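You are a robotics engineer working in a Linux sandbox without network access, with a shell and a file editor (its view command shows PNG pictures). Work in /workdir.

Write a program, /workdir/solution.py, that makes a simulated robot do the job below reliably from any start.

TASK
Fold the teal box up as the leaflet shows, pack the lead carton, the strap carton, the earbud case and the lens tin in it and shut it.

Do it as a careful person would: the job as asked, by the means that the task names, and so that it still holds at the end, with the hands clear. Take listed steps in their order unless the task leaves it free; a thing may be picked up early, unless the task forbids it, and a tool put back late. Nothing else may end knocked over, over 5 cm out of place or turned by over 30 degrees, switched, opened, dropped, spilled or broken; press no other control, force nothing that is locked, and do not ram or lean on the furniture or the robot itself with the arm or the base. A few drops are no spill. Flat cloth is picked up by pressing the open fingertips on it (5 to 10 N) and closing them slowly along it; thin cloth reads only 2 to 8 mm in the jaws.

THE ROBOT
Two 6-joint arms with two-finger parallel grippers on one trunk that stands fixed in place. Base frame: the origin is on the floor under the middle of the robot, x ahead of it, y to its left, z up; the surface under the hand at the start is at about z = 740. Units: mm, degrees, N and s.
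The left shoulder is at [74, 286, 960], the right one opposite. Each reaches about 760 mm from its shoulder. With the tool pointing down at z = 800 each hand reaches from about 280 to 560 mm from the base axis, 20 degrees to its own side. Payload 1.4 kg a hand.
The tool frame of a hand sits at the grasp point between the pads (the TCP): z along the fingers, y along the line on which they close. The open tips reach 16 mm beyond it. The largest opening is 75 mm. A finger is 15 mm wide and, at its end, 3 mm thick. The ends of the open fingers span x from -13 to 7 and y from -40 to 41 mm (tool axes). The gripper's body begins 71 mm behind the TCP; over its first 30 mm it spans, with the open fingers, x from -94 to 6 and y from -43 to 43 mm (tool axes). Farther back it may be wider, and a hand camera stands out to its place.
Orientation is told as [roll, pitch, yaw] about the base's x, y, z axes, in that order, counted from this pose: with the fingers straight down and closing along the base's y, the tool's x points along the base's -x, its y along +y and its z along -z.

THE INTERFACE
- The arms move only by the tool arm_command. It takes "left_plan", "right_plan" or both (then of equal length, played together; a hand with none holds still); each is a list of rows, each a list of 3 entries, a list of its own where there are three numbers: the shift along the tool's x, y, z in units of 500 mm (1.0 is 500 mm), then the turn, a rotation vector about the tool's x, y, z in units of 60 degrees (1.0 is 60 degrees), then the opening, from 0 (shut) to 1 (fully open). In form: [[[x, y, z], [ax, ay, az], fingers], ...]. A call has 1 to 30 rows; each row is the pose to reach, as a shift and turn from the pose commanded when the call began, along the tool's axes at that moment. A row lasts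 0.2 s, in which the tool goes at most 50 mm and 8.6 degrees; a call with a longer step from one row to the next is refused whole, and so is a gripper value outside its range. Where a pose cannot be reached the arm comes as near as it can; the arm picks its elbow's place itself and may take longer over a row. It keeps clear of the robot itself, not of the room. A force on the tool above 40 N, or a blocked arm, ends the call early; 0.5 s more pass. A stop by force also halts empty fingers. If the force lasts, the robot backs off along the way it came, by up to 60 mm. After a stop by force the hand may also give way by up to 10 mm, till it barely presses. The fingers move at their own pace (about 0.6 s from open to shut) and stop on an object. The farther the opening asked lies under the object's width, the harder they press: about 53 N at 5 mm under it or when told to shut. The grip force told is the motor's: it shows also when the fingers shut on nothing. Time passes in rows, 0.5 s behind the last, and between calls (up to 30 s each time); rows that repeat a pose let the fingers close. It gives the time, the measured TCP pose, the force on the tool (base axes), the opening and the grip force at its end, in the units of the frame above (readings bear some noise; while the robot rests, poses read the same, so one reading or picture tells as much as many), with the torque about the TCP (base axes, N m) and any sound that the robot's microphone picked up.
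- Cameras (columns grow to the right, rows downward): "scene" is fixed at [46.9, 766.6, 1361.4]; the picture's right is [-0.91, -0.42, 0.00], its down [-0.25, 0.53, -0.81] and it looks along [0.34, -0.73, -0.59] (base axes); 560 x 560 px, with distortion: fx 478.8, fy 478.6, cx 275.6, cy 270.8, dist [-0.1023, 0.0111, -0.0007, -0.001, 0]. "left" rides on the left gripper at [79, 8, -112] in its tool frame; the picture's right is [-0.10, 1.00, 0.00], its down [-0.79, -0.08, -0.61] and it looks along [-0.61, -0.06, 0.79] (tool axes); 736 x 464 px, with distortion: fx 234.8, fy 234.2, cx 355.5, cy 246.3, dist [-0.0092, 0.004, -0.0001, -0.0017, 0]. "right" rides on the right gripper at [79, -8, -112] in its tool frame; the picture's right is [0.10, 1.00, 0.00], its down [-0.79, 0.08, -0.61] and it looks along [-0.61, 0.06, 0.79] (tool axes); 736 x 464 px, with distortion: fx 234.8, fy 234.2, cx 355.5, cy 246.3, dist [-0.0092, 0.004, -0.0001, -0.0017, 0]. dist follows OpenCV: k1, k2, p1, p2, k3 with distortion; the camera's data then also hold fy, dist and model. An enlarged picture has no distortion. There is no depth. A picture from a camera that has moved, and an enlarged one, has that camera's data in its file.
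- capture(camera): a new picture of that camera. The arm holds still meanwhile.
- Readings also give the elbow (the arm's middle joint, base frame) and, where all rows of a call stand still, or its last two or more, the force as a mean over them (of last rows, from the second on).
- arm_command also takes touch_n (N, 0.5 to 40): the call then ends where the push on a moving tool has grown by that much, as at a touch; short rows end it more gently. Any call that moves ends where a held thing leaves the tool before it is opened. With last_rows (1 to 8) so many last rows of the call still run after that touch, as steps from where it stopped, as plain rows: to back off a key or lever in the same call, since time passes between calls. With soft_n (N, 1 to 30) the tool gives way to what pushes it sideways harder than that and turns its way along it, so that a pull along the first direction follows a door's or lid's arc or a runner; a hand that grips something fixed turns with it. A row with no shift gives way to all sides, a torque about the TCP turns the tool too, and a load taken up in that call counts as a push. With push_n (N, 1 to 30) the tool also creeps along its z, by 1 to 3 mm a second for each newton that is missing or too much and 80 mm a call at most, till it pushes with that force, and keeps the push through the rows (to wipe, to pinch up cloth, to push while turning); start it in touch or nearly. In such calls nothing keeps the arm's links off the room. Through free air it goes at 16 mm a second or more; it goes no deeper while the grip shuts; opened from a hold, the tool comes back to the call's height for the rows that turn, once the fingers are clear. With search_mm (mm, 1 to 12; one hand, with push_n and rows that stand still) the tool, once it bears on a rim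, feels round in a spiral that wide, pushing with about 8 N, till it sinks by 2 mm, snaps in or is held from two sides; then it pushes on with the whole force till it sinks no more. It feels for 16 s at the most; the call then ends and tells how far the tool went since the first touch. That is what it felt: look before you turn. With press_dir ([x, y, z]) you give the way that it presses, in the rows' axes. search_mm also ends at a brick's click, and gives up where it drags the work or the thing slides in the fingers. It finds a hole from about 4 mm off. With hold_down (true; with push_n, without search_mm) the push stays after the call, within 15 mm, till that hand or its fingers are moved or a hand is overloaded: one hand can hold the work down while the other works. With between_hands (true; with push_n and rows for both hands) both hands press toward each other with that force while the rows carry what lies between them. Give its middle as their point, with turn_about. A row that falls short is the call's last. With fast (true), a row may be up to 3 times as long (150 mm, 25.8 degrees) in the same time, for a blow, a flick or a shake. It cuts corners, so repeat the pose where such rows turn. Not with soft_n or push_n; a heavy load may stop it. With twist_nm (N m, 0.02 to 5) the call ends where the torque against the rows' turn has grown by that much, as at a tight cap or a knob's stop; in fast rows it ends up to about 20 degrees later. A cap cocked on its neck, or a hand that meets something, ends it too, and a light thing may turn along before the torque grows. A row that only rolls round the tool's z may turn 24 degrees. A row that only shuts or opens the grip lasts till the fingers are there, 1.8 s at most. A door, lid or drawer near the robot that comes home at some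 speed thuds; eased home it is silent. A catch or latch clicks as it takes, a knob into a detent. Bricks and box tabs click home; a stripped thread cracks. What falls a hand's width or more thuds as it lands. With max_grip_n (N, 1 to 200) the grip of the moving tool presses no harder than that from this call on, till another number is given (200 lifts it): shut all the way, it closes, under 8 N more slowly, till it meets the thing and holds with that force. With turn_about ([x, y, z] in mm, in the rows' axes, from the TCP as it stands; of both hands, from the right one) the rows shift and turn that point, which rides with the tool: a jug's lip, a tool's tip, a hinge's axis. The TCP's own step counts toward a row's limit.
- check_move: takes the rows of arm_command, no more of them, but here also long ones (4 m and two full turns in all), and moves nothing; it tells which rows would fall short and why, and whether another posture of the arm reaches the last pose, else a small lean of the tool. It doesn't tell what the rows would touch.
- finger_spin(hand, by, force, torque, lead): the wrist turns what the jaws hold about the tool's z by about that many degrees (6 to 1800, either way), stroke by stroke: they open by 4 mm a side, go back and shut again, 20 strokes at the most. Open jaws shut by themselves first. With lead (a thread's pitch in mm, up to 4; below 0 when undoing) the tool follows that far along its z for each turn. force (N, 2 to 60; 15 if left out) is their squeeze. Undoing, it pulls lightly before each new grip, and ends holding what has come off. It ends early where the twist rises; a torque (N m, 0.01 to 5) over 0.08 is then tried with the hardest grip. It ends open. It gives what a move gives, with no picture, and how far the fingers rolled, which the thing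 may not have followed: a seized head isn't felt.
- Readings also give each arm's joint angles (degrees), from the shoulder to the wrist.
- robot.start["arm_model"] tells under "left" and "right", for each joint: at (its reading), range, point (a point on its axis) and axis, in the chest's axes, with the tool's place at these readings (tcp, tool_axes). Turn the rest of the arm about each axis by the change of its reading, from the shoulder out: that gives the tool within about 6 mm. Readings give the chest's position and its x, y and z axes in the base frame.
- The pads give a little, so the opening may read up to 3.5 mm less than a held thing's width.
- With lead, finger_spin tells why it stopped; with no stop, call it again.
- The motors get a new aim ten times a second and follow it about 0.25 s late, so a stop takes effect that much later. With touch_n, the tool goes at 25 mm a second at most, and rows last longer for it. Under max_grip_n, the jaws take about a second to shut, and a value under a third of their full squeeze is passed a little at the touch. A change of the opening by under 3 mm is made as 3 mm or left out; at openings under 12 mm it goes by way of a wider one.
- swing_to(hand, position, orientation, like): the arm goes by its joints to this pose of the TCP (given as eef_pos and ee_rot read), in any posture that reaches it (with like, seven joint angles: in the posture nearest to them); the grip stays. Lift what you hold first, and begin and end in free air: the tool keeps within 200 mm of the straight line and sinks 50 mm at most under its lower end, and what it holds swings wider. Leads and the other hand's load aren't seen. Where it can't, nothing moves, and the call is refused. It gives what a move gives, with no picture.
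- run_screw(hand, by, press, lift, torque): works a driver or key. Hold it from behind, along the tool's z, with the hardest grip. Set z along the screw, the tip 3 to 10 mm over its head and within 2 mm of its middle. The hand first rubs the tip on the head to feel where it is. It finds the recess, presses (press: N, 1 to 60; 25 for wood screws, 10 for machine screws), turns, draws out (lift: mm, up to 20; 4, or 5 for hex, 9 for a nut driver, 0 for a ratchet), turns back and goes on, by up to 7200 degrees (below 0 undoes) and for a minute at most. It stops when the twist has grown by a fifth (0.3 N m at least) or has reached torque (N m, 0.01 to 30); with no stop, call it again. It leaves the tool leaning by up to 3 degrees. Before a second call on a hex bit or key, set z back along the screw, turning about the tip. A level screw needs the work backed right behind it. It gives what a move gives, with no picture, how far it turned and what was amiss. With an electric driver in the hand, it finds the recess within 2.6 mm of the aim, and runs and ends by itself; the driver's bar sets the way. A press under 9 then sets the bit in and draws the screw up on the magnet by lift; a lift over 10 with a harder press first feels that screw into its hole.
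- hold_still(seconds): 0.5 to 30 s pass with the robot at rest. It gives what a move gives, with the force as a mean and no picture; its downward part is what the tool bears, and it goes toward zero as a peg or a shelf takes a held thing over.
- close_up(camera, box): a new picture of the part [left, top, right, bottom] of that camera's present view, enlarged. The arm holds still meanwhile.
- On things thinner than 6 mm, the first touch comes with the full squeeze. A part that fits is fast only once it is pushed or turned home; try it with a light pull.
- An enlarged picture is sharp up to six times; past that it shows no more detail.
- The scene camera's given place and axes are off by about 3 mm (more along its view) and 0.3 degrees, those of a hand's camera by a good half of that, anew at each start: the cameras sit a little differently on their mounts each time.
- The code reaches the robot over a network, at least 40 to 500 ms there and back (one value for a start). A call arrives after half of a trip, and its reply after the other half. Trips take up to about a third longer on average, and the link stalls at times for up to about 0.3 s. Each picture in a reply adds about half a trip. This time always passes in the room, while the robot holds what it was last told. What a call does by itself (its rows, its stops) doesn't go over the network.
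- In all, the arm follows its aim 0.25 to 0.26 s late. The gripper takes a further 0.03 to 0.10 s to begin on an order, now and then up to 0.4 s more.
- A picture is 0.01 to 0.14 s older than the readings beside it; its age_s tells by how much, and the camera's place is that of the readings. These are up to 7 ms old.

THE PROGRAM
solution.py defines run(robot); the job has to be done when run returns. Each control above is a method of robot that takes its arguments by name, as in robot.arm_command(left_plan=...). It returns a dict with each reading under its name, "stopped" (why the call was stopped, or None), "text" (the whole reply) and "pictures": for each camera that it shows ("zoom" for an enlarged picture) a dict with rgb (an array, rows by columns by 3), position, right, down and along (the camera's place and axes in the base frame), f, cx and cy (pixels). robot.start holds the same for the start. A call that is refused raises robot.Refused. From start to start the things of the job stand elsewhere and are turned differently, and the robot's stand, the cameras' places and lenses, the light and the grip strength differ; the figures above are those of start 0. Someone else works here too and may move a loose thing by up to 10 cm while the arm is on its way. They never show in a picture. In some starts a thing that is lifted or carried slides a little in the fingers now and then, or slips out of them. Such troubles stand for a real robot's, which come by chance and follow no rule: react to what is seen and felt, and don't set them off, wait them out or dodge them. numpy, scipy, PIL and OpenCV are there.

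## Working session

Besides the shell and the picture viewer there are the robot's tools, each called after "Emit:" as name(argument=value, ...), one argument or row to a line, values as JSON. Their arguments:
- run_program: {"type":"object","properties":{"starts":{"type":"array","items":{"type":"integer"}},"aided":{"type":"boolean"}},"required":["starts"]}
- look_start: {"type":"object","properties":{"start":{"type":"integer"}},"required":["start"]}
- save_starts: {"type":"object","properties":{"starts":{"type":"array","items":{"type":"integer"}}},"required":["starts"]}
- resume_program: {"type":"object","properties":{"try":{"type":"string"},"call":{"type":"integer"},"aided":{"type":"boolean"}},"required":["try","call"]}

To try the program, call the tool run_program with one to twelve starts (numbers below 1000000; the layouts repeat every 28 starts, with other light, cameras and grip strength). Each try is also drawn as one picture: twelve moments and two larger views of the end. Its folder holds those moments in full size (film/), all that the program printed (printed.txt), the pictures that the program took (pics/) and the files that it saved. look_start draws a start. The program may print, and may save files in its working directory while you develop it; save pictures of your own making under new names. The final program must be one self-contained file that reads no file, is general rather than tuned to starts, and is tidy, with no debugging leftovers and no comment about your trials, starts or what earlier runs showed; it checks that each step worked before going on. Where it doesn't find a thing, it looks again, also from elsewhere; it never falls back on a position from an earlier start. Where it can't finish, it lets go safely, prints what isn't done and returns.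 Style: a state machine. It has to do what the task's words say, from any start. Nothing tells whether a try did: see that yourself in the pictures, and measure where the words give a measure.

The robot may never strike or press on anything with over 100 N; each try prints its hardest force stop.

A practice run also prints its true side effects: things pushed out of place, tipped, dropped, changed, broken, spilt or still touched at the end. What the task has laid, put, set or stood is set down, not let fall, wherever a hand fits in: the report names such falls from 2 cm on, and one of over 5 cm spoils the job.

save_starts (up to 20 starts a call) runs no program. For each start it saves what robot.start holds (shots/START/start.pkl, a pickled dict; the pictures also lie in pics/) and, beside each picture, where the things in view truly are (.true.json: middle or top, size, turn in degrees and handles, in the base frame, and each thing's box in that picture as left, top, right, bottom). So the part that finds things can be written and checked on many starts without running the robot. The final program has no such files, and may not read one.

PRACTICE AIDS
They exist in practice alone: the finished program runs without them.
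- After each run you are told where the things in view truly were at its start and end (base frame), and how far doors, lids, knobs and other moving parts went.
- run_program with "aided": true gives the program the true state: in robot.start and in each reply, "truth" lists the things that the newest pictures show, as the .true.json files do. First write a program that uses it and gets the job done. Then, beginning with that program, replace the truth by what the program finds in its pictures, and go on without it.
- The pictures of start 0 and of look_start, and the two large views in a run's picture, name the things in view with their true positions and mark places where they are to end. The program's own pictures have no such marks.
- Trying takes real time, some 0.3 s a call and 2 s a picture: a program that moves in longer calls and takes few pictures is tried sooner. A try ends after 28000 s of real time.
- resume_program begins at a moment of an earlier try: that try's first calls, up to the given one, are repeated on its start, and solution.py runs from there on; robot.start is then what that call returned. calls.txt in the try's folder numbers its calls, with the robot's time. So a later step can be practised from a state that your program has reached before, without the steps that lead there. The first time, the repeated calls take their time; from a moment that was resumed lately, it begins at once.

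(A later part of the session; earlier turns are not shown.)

```bash
cd /workdir && cat src/f_things.py src/g_shut.py
```

```text
# ------------------------------------------------------------------ packing

TABLE = Frame.on_table(500, -140, 0)      # the part of the table that the right hand works on
TABLE_REACH = (340, 380)
PLACES = {"lead carton": (42, -26), "strap carton": (-42, -29), "earbud case": (-42, 28), "lens tin": (42, 33)}
BITE = 3.0                                # height of the fingertips over a thing's foot
ELBOW_ROOM = 22.0                         # kept free between the box and a thing
SURE = 0.84                               # likeness from which a thing counts as found
ASIDE_LEANS = (10, 0, 20, 28, -10, -20)
RAKES = [(slope, 0, 20.0) for slope in (70, 60, 52)] + [(slope, -90, 0.0) for slope in (29, 25, 21)]   # slope, roll, opening
VIEWPOINTS = ((360, -260, 0), (380, -260, 15), (440, -80, 15), (330, -420, 15), (350, -120, 0))   # x, y, lean


def recognise(seen, doubtful=()):
    """The best of the sightings for each thing; a poor likeness will do for the doubtful tints."""
    found = {}
    for sighting in sorted(seen, key=lambda sighting: -sighting.likeness):
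        if (sighting.likeness > (0.35 if THINGS[sighting.name].tint in doubtful else 0.75) and sighting.name not in found
                and all(apart(sighting.pose, other.pose)[0] > 25 for other in found.values())):
            found[sighting.name] = sighting
    note("seen", *[f"{name[:4]} {own.likeness:.2f}" for name, own in found.items()])
    return found


def survey(bench):
    """Find the things that are not yet packed, and return the pictures taken for that.

    Things that lie close together or half hidden are known by their outlines, where they were last seen.
    The right hand's camera looks for those that are not sure, and for those at which the hand has just missed.
    """
    loose, floor = [name for name in THINGS if name not in bench.packed], bench.box(card_outlines(bench.angles)[0])

    def seen_in(picture):
        seen = [sighting for name in loose for sighting in sightings(picture, name, TABLE, TABLE_REACH)]
        for name in set(loose) & set(bench.things):
            pose = outlined(picture, THINGS[name], bench.things[name], 0.85)
            seen.append(Sighting(name, pose, SURE) if pose else Sighting(name, bench.things[name], 0.8))
        return [sighting for sighting in seen if not (bench.packed and depth_in(floor, sighting.pose.t) > 0)]

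    pictures = [bench.overview(TABLE.t, (260, 280, 60))]
    seen = [sighting._replace(likeness=min(sighting.likeness, 0.82)) if bench.misses[sighting.name] % 2 else sighting
            for sighting in seen_in(pictures[0])]
    for place in VIEWPOINTS:
        if sum(sighting.likeness >= SURE for sighting in recognise(seen).values()) == len(loose):
            break
        pictures.append(bench.view_from(bench.right, *place))
        seen += seen_in(pictures[-1])
    bench.things = {name: sighting.pose for name, sighting in recognise(seen).items()}
    bench.park(bench.right)
    return pictures


def sight(bench, arm, name):
    """Find a thing in a picture of the hand, close to where it is thought to be."""
    pose = outlined(bench.arms.picture(arm.name), THINGS[name], bench.things.pop(name), 0.6)
    if pose is None:
        raise Trouble(f"the {name} is no longer where it was")
    bench.things[name] = pose


def astride(pose, bearing, lean, height, gap=None):
    """The way point for the fingers on both sides of a thing; the bearing tells the camera's side."""
    return At(pose(W * (height + 6 * sin(abs(lean)))), leaning(turn(W, pose.yaw + bearing) @ U, lean), gap)


def grips_for(bench, arm, name, leans):
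    """The bearings and leans with which the hand reaches a thing, the best first."""
    pose = bench.things[name]
    bearings = np.arange(0, 360, 30 if THINGS[name].round else 180)
    others = [other(THINGS[key].outline) for key, other in bench.things.items() if key != name]

    def room(bearing):
        tips = pose(np.outer((-38, 38), turn(W, bearing) @ V))
        return min([-depth_in(outline, tip) for outline in others for tip in tips] + [14])

    grips = sorted(product(bearings, leans), key=lambda grip: (-room(grip[0]), leans.index(grip[1])))
    return [(bearing, lean) for bearing, lean in grips
            if arm.reaches(WORLD, [astride(pose, bearing, lean, height) for height in (BITE, 60)])]


def pick_up(bench, arm, name, bearing, lean):
    thing = THINGS[name]
    gap = min(OPEN, thing.width + 22)
    bench.misses[name] += 1
    bench.travel(arm, bench.in_box(astride(bench.things[name], bearing, lean, 70, OPEN)))
    sight(bench, arm, name)
    bench.arms.move(WORLD, {arm: [astride(bench.things[name], bearing, lean, 40, OPEN)]})
    bench.arms.settle(arm)
    sight(bench, arm, name)
    pose = bench.things[name]
    bench.arms.move(WORLD, {arm: [astride(pose, bearing, lean, height, gap) for height in (36, 30, BITE)]}, speed=8)
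    if arm.tip_in(pose).t[2] - arm.aim_in(pose).t[2] > 8:
        raise Trouble(f"a finger has come down on something beside the {name}")
    bench.arms.settle(arm)
    bench.arms.move(WORLD, {arm: [At(gap=0.0)] * 6}, max_grip_n=30)
    note("picked", arm.opening, arm.squeeze)
    if abs(arm.opening + 1 - thing.width) > 4:
        raise Trouble(f"the {name} is not properly in the hand")
    bench.misses[name] = 0
    bench.arms.move(WORLD, {arm: [astride(pose, bearing, lean, 35)]}, speed=10)


def set_down(bench, arm, name, pose, bearing, lean):
    """Lower the held thing to a pose, given in the box's frame, and let it go."""
    bench.move(arm, astride(pose, bearing, lean, max(bench.tip(arm)[2] - 8, 28)), astride(pose, bearing, lean, 28), speed=10)
    bench.arms.settle(arm)
    bench.move(arm, astride(pose, bearing, lean, BITE), speed=6)
    bench.move(arm, *[At(gap=THINGS[name].width + 9.0)] * 3, max_grip_n=200)
    bench.move(arm, astride(pose, bearing, lean, 70), speed=12)
    bench.things[name] = bench.box @ pose


def work_area(bench):
    """Points around all of the table that the box still needs."""
    now = card_outlines(bench.angles)
    flat = turning(bench) + [stance(bench, name) for name in BLANK_STANCES if not bench.back_set]
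    return np.concatenate([bench.box(np.concatenate(now))] + [pose(BLANK) for pose in flat]
                          + [stance(bench, name)(now[0]) for name in STANCES if name not in BLANK_STANCES])


def clearance(area, name, pose):
    return -max(depth_in(area, point) for point in pose(THINGS[name].outline[::2]))


def free_table(bench, pictures, name):
    """A map of the table with a cell for each millimetre: 1 where nothing lies but the named thing."""
    shift, eye = vec(*TABLE_REACH, 0) - TABLE.t, pictures[0].camera.t
    wood = [picture.from_above(TABLE, TABLE_REACH)(picture.tints()["wood"]) for picture in pictures]
    free = cv2.morphologyEx(np.uint8(np.any(wood, 0)), cv2.MORPH_CLOSE, np.ones((4, 4)))
    free[:, :max(int(bench.edge - 15 + shift[0]), 0)] = 0
    for key, pose in bench.things.items():
        top = pose(THINGS[key].outline * 1.3 + W * THINGS[key].height)
        behind = top + (top - eye) * THINGS[key].height / (eye - top)[:, 2:]
        free[filled(free.shape, hull_of(np.r_[top, behind] + shift))] = 1
    for key, pose in bench.things.items():
        if key != name:
            free[filled(free.shape, hull_of(pose(THINGS[key].outline * 1.1) + shift))] = 0
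    return free


def read_map(table, points):
    cells = (np.asarray(points) - TABLE.t)[..., :2] + TABLE_REACH
    return Picture.sample(table, cells)


def free_spots(bench, pictures, name):
    """Places for a thing that are out of the box's way: first those with room to spare, and of these the nearest."""
    thing, area, table = THINGS[name], work_area(bench), free_table(bench, pictures, name)
    spots = sorted((vec(x, y, TABLE_Z) for x in range(260, 620, 8) for y in range(-150, -500, -8)),
                   key=lambda spot: spot[0] + abs(spot[1] + 235))
    for spare in (12, 4):
        free = cv2.erode(table, np.ones((thing.width + 32 + spare, thing.length + spare)))
        for spot, is_free in zip(spots, read_map(free, spots)):
            if is_free and clearance(area, name, Frame(t=spot)) > ELBOW_ROOM + spare:
                yield spot


def put_aside(bench, pictures, name):
    """Bring a thing to a place where it is out of the way and easy to take; the hand looks for one if need be."""
    arm = bench.right
    grips = grips_for(bench, arm, name, ASIDE_LEANS)
    if not grips:
        return rake(bench, pictures, name)
    for last_resort in (False, True):
        for spot in free_spots(bench, pictures + [bench.view_from(arm, *VIEWPOINTS[0])] if last_resort else pictures, name):
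            for bearing, lean in grips[:8]:
                pose, leans = Frame(turn(W, 180 - bearing), spot), (lean, max(lean, 14) if last_resort else 14)
                if arm.reaches(WORLD, [astride(pose, bearing, own, height) for own in leans for height in (BITE, 70)]):
                    pick_up(bench, arm, name, bearing, lean)
                    bench.arms.move(WORLD, {arm: [astride(pose, bearing, lean, 38)]}, speed=25)
                    return set_down(bench, arm, name, bench.box.inverse() @ pose, bearing, lean)
    raise Trouble(f"there is no room for the {name}")


def rake(bench, pictures, name):
    """Draw a thing towards the arm over free table, with the fingertips on its top."""
    arm, start, height = bench.right, bench.things[name].t, THINGS[name].height
    shoulder = arm.chain.points[0] * (1, 1, 0) + W * TABLE_Z
    outward = unit(start - shoulder)
    room = cv2.distanceTransform(free_table(bench, pictures, name), cv2.DIST_L2, 3)
    needed = min(read_map(room, [start])[0] - 3, 44)

    def merit(pull):
        radius, end_room = np.linalg.norm(start + pull - shoulder), read_map(room, [start + pull])[0]
        return -max(radius, 450) + 3 * min(end_room, 60) - 0.1 * np.linalg.norm(pull)

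    pulls = [turn(W, bearing) @ outward * length for bearing in range(70, 291, 10) for length in range(30, 300, 15)]
    pull = max((pull for pull in pulls if read_map(room, start + np.outer(np.linspace(0, 1, 30), pull)).min() > needed),
               key=merit, default=None)
    if pull is None or merit(pull) < merit(ZERO) + 20:
        others = {apart(pose, Frame(t=start - outward * 60))[0]: key for key, pose in bench.things.items() if key != name}
        if not others or not grips_for(bench, arm, others[min(others)], ASIDE_LEANS):
            raise Trouble(f"the {name} cannot be drawn into reach")
        return put_aside(bench, pictures, others[min(others)])

    def way(option):
        short, (slope, roll, gap) = option
        R = leaning(-outward, 0) @ turn(V, slope - 90) @ turn(W, roll)
        top = bench.things[name].t - outward * short + W * (height + (2 if roll else 6 * cos(slope)))
        return [At(top - outward * 50 + W * 60, R, gap), At(top - outward * 15 + W * 25, R), At(top + W * 12, R), At(top, R),
                At(top + pull * (0.4 if roll else 1), R)]

    option = bench.choose(arm, lambda option: list(map(bench.in_box, way(option))), product((0, 8, 14), RAKES))
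    note("rake", name, option[0], option[1], pull)
    bench.travel(arm, bench.in_box(way(option)[0]))
    sight(bench, arm, name)
    bench.arms.move(WORLD, {arm: way(option)[1:2]})
    sight(bench, arm, name)
    *_, over, on, end = way(option)
    bench.arms.move(WORLD, {arm: [over, on, At(push=-W * 6), end, At(push=ZERO)]}, speed=8)
    bench.rise(arm, 80)


def clear_way(bench):
    """Take the things off the part of the table that the box needs."""
    for _ in range(20):
        pictures, area = survey(bench), work_area(bench)
        in_the_way = [name for name, pose in bench.things.items() if clearance(area, name, pose) < ELBOW_ROOM]
        if not in_the_way:
            return
        shoulder = bench.right.chain.points[0]
        put_aside(bench, pictures, min(in_the_way, key=lambda name: np.linalg.norm(bench.things[name].t - shoulder)))
    raise Trouble("the things do not get out of the box's way")


def place_for(name, bearing):
    return Frame(turn(W, heading(NEAR) - bearing), (*PLACES[name], CARD))


def take_stock(bench):
    """See which things lie in the box, with the right hand's camera."""
    arm = bench.right
    bench.travel(arm, bench.drawn_in(arm, At(vec(0, 0, 100), leaning(NEAR, 5), OPEN)), 100)
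    bench.look(arm)
    floor = bench.box @ Frame(t=W * CARD)
    picture = bench.arms.picture(arm.name)
    seen = [sighting for name in THINGS for sighting in sightings(picture, name, floor, (125, 110))]
    found = recognise(seen, doubtful=("yellow", "pink"))
    bench.packed = {name for name, own in found.items() if (np.abs(floor.inverse()(own.pose.t)) < (85, 65, 1)).all()}


def pack_one(bench):
    """Put the next thing in the box, or else where that can be done from; one that keeps failing has to wait."""
    arm, pictures = bench.right, survey(bench)
    if not bench.things:
        raise Trouble("nowhere to be seen: " + ", ".join(name for name in THINGS if name not in bench.packed))
    name = min((name for name in THINGS if name in bench.things), key=lambda name: bench.turns[name] // 3)
    bench.turns[name] += 1
    for bearing, lean in grips_for(bench, arm, name, (8, 14, 20, 0)):
        place = place_for(name, bearing)
        if arm.reaches(bench.box, [astride(place, bearing, lean, height) for height in (BITE, 80)]):
            pick_up(bench, arm, name, bearing, lean)
            bench.travel(arm, astride(place, bearing, lean, 74), 74)
            bench.look(arm)
            set_down(bench, arm, name, place, bearing, lean)
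            return take_stock(bench)
    put_aside(bench, pictures, name)


def pack(bench):
    stand_tray(bench)
    take_stock(bench)
    for _ in range(24):
        if len(bench.packed) == len(THINGS):
            return
        pack_one(bench)
    raise Trouble("not all things are in the box")


# ----------------------------------------------------------------- shutting

POKING = turn(U, 62) @ leaning(NEAR, 15)      # the right hand, pointing at the front wall from outside
OUTLOOK = At(vec(0, -135, 100), POKING, 0.0, ZERO)
READY = 66.0                                  # the lid's angle at which its flap is pushed in over the front wall
SPREAD = 72.0


def saddle(bench, lid, push, brace=0.0, off=2.0):
    """The way point for the open left hand, with one fingertip on the lid and one behind the back wall."""
    frame = bench.panel("lid", back=90, lid=lid)
    top = frame(V * (129.7 + 50))
    slope = np.degrees(np.arcsin((79 + off - top[1]) / SPREAD))
    at = finger(top, turn(U, slope - 90) @ leaning(NEAR, 30), -V, SPREAD, frame.R[:, 2] * push - V * brace)
    return at._replace(lever=at.lever * (push - brace) / (push + brace))


def on_flap(bench, lid, flap, push=0.0, off=0.0):
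    """The way point for the right hand's shut fingertips on the outside of the flap."""
    return At(bench.panel("flap", back=88, lid=lid, flap=flap)(vec(0, 272.6 + 28, -2 - off)), POKING, 0.0, V * push)


def stop_front(bench):
    """Set the right hand's fingertips against the front wall, to keep the box from sliding."""
    bench.move(bench.right, At(vec(0, -104, 34)))
    bench.arms.settle(bench.right)
    bench.move(bench.right, At(vec(0, -81, 32)), speed=4)


def swing_lid_over(bench):
    """The left hand brings the lid over the box; returns the lid's angle that it was told."""
    arm, stop = bench.left, bench.right
    go_behind_lid(bench, 66)
    bench.travel(stop, OUTLOOK)
    bench.look(stop)
    stop_front(bench)
    back, lid = bench.angles["back"], bench.angles["lid"]
    way, counter = [], []
    for b, l, distance, slope, push in ((0, 0, 66, 22, 0), (60, 14, 60, 25, 1.5), (75, 18, 55, 28, 2.5), (90, 25, 52, 32, 2.5)):
        b, l = max(b, back), max(l, lid)
        at = behind_lid(bench, b, l, distance, slope, push)
        way.append(at._replace(push=at.push - W * 0.2 * push))
        counter.append(At(push=V * push * sin(b + l)))
    bench.arms.move(bench.box, {arm: way, stop: counter}, speed=6)
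    at = saddle(bench, max(25, lid), 2.5, off=16)
    bench.move(arm, *[finger(at.tip + at.lever, at.R, -V, SPREAD * share, at.push) for share in (0.25, 0.5, 0.75, 1)], speed=5)
    stops = [(max(l, lid), *rest) for l, *rest in ((40, 2.5, 0, 12), (50, 2.2, 0, 7), (58, 1.8, 0.5, 2))]
    bench.arms.move(bench.box, {arm: [saddle(bench, *stop) for stop in stops],
                                stop: [At(push=V * push * cos(l)) for l, push, *_ in stops]}, speed=4)
    bench.angles.update(back=88, lid=READY - 3)
    return stops[-1][0]


def set_lid(bench, told):
    """Raise or lower the lid till its flap hangs just over the front wall; returns the angle told for that."""
    for _ in range(7):
        bench.move(bench.right, At(vec(0, -114, 45), push=ZERO), OUTLOOK)
        bench.look(bench.right, {"lid": (36, 86), "flap": (42, 74)})
        miss = READY - bench.angles["lid"]
        if abs(miss) < 4.5:
            return told
        told += np.clip(0.7 * miss, -5, 7)
        stop_front(bench)
        bench.move(bench.left, saddle(bench, told, 1.8, 0.5), speed=3)
        bench.angles["lid"] += 0.7 * miss
    raise Trouble("the lid does not come to the right height")


def tuck_flap(bench, told):
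    """Push the flap in over the front wall while the lid comes down; returns whether it is inside."""
    arm, holder = bench.right, bench.left
    lid, flap = bench.angles["lid"], bench.angles["flap"]
    stops = ((lid, flap, 0), (lid + 0.5, 72, 1.5), (lid + 1, 88, 3), (max(lid + 1, 68), 104, 4.5), (73, 104, 4.5), (78, 102, 4.5))
    bench.move(arm, At(vec(0, -112, 105)), on_flap(bench, lid, flap, off=10))
    bench.arms.settle(arm)
    bench.arms.move(bench.box, {
        holder: [saddle(bench, l + told - lid, 1.8 + 0.3 * max(l - 68, 0), 0.5 + 0.7 * push) for l, _, push in stops],
        arm: [on_flap(bench, *stop) for stop in stops]}, speed=3)
    bench.arms.move(bench.box, {holder: [saddle(bench, 80 + told - lid, 4, 1)],
                                arm: [At(bench.tip(arm) + vec(0, -30, 25), push=ZERO)]}, speed=6)
    bench.move(arm, OUTLOOK)
    bench.angles.update(lid=80, flap=80)
    bench.look(arm, {"lid": (66, 98), "flap": (30, 100)})
    return bench.angles["flap"] > 74


def shut(bench):
    """Shut the lid with its flap inside the front wall, and press it home."""
    arm = bench.left
    if bench.angles["back"] + bench.angles["lid"] > 160:
        bench.hold(arm, vec(0, -10, 48), 8)
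        return bench.wait()
    stand_tray(bench)
    told = swing_lid_over(bench)
    for _ in range(4):
        told = set_lid(bench, told)
        if tuck_flap(bench, told):
            break
        stop_front(bench)
        bench.move(arm, saddle(bench, told, 1.8, 0.5), speed=3)
        bench.angles.update(lid=READY, flap=58)
    else:
        raise Trouble("the flap does not go in")
    bench.move(arm, saddle(bench, 85 + told - READY, 8, 1), saddle(bench, 90 + told - READY, 14, 1), speed=4)
    bench.wait()
    bench.move(arm, At(push=ZERO), At(bench.tip(arm) + vec(0, 40, 50)))
    bench.rise(arm, 200)
    bench.angles.update(back=88, lid=93, flap=84)
    bench.wait(3)
```

```bash
cd /workdir && for s in 123 124; do echo == $s; cat runs/132_start$s/printed.txt | tail -8; grep -n -i "stop" runs/132_start$s/calls.txt | head; done; echo; cat runs/131_start115/printed.txt | tail; head -5 runs/132_start123/calls.txt; cat tmp/d1.txt tmp/d2.txt | grep -c " ok"; cat tmp/d1.txt tmp/d2.txt | grep -v " ok"
```

```text
== 123
Trouble in 'fold the near side wall': a move ended early: stopped in row 1 (left hand): the force on the tool passed its limit at 40 N (the readings are from after the stop); the commanded pose is now the measured one.
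Trouble in 'turn the near back ear in': the box does not come to its place.
The box is folded, packed and shut.
== 124
Trouble in 'fold the front wall': a move ended early: stopped in row 1 (right hand): the force on the tool passed its limit at 40 N (the readings are from after the stop); the commanded pose is now the measured one.
Trouble in 'lock the front wall': the inner wall has not come in over the ears.
The box is folded, packed and shut.

Trouble in 'fold the near side wall': a move ended early: right hand out of reach, approached as far as the arm can: row 5 (row 5: the arm would meet the robot's body; short by 5.0 mm and 0.0 degrees).
Trouble in 'fold the near side wall': a move ended early: stopped in row 3 (left hand): the force on the tool passed its limit at 40 N (the readings are from after the stop); the commanded pose is now the measured one.
The box is folded, packed and shut.
1 6.8 s arm_command
2 12.6 s arm_command
3 12.6 s capture
4 13.5 s close_up
5 19.1 s arm_command
27
```

```bash
cd /workdir && while pgrep -f dev/mc.py >/dev/null; do sleep 10; done; cat tmp/d1.txt tmp/d2.txt | grep -c " ok"; cat tmp/d1.txt tmp/d2.txt | grep -v " ok"
```

```text
112
```

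```bash
cd /workdir && python3 dev/build.py && wc -l solution.py && cp solution.py tmp/final_133.py && rm -rf tmp/src_133 && cp -r src tmp/src_133 && (nohup python3 dev/mc.py 200 256 1.4 -t > tmp/d3.txt 2>&1 &)
```

```text
undefined set()
2313 lines; longest 130 ; over 130: 0
2313 solution.py
```

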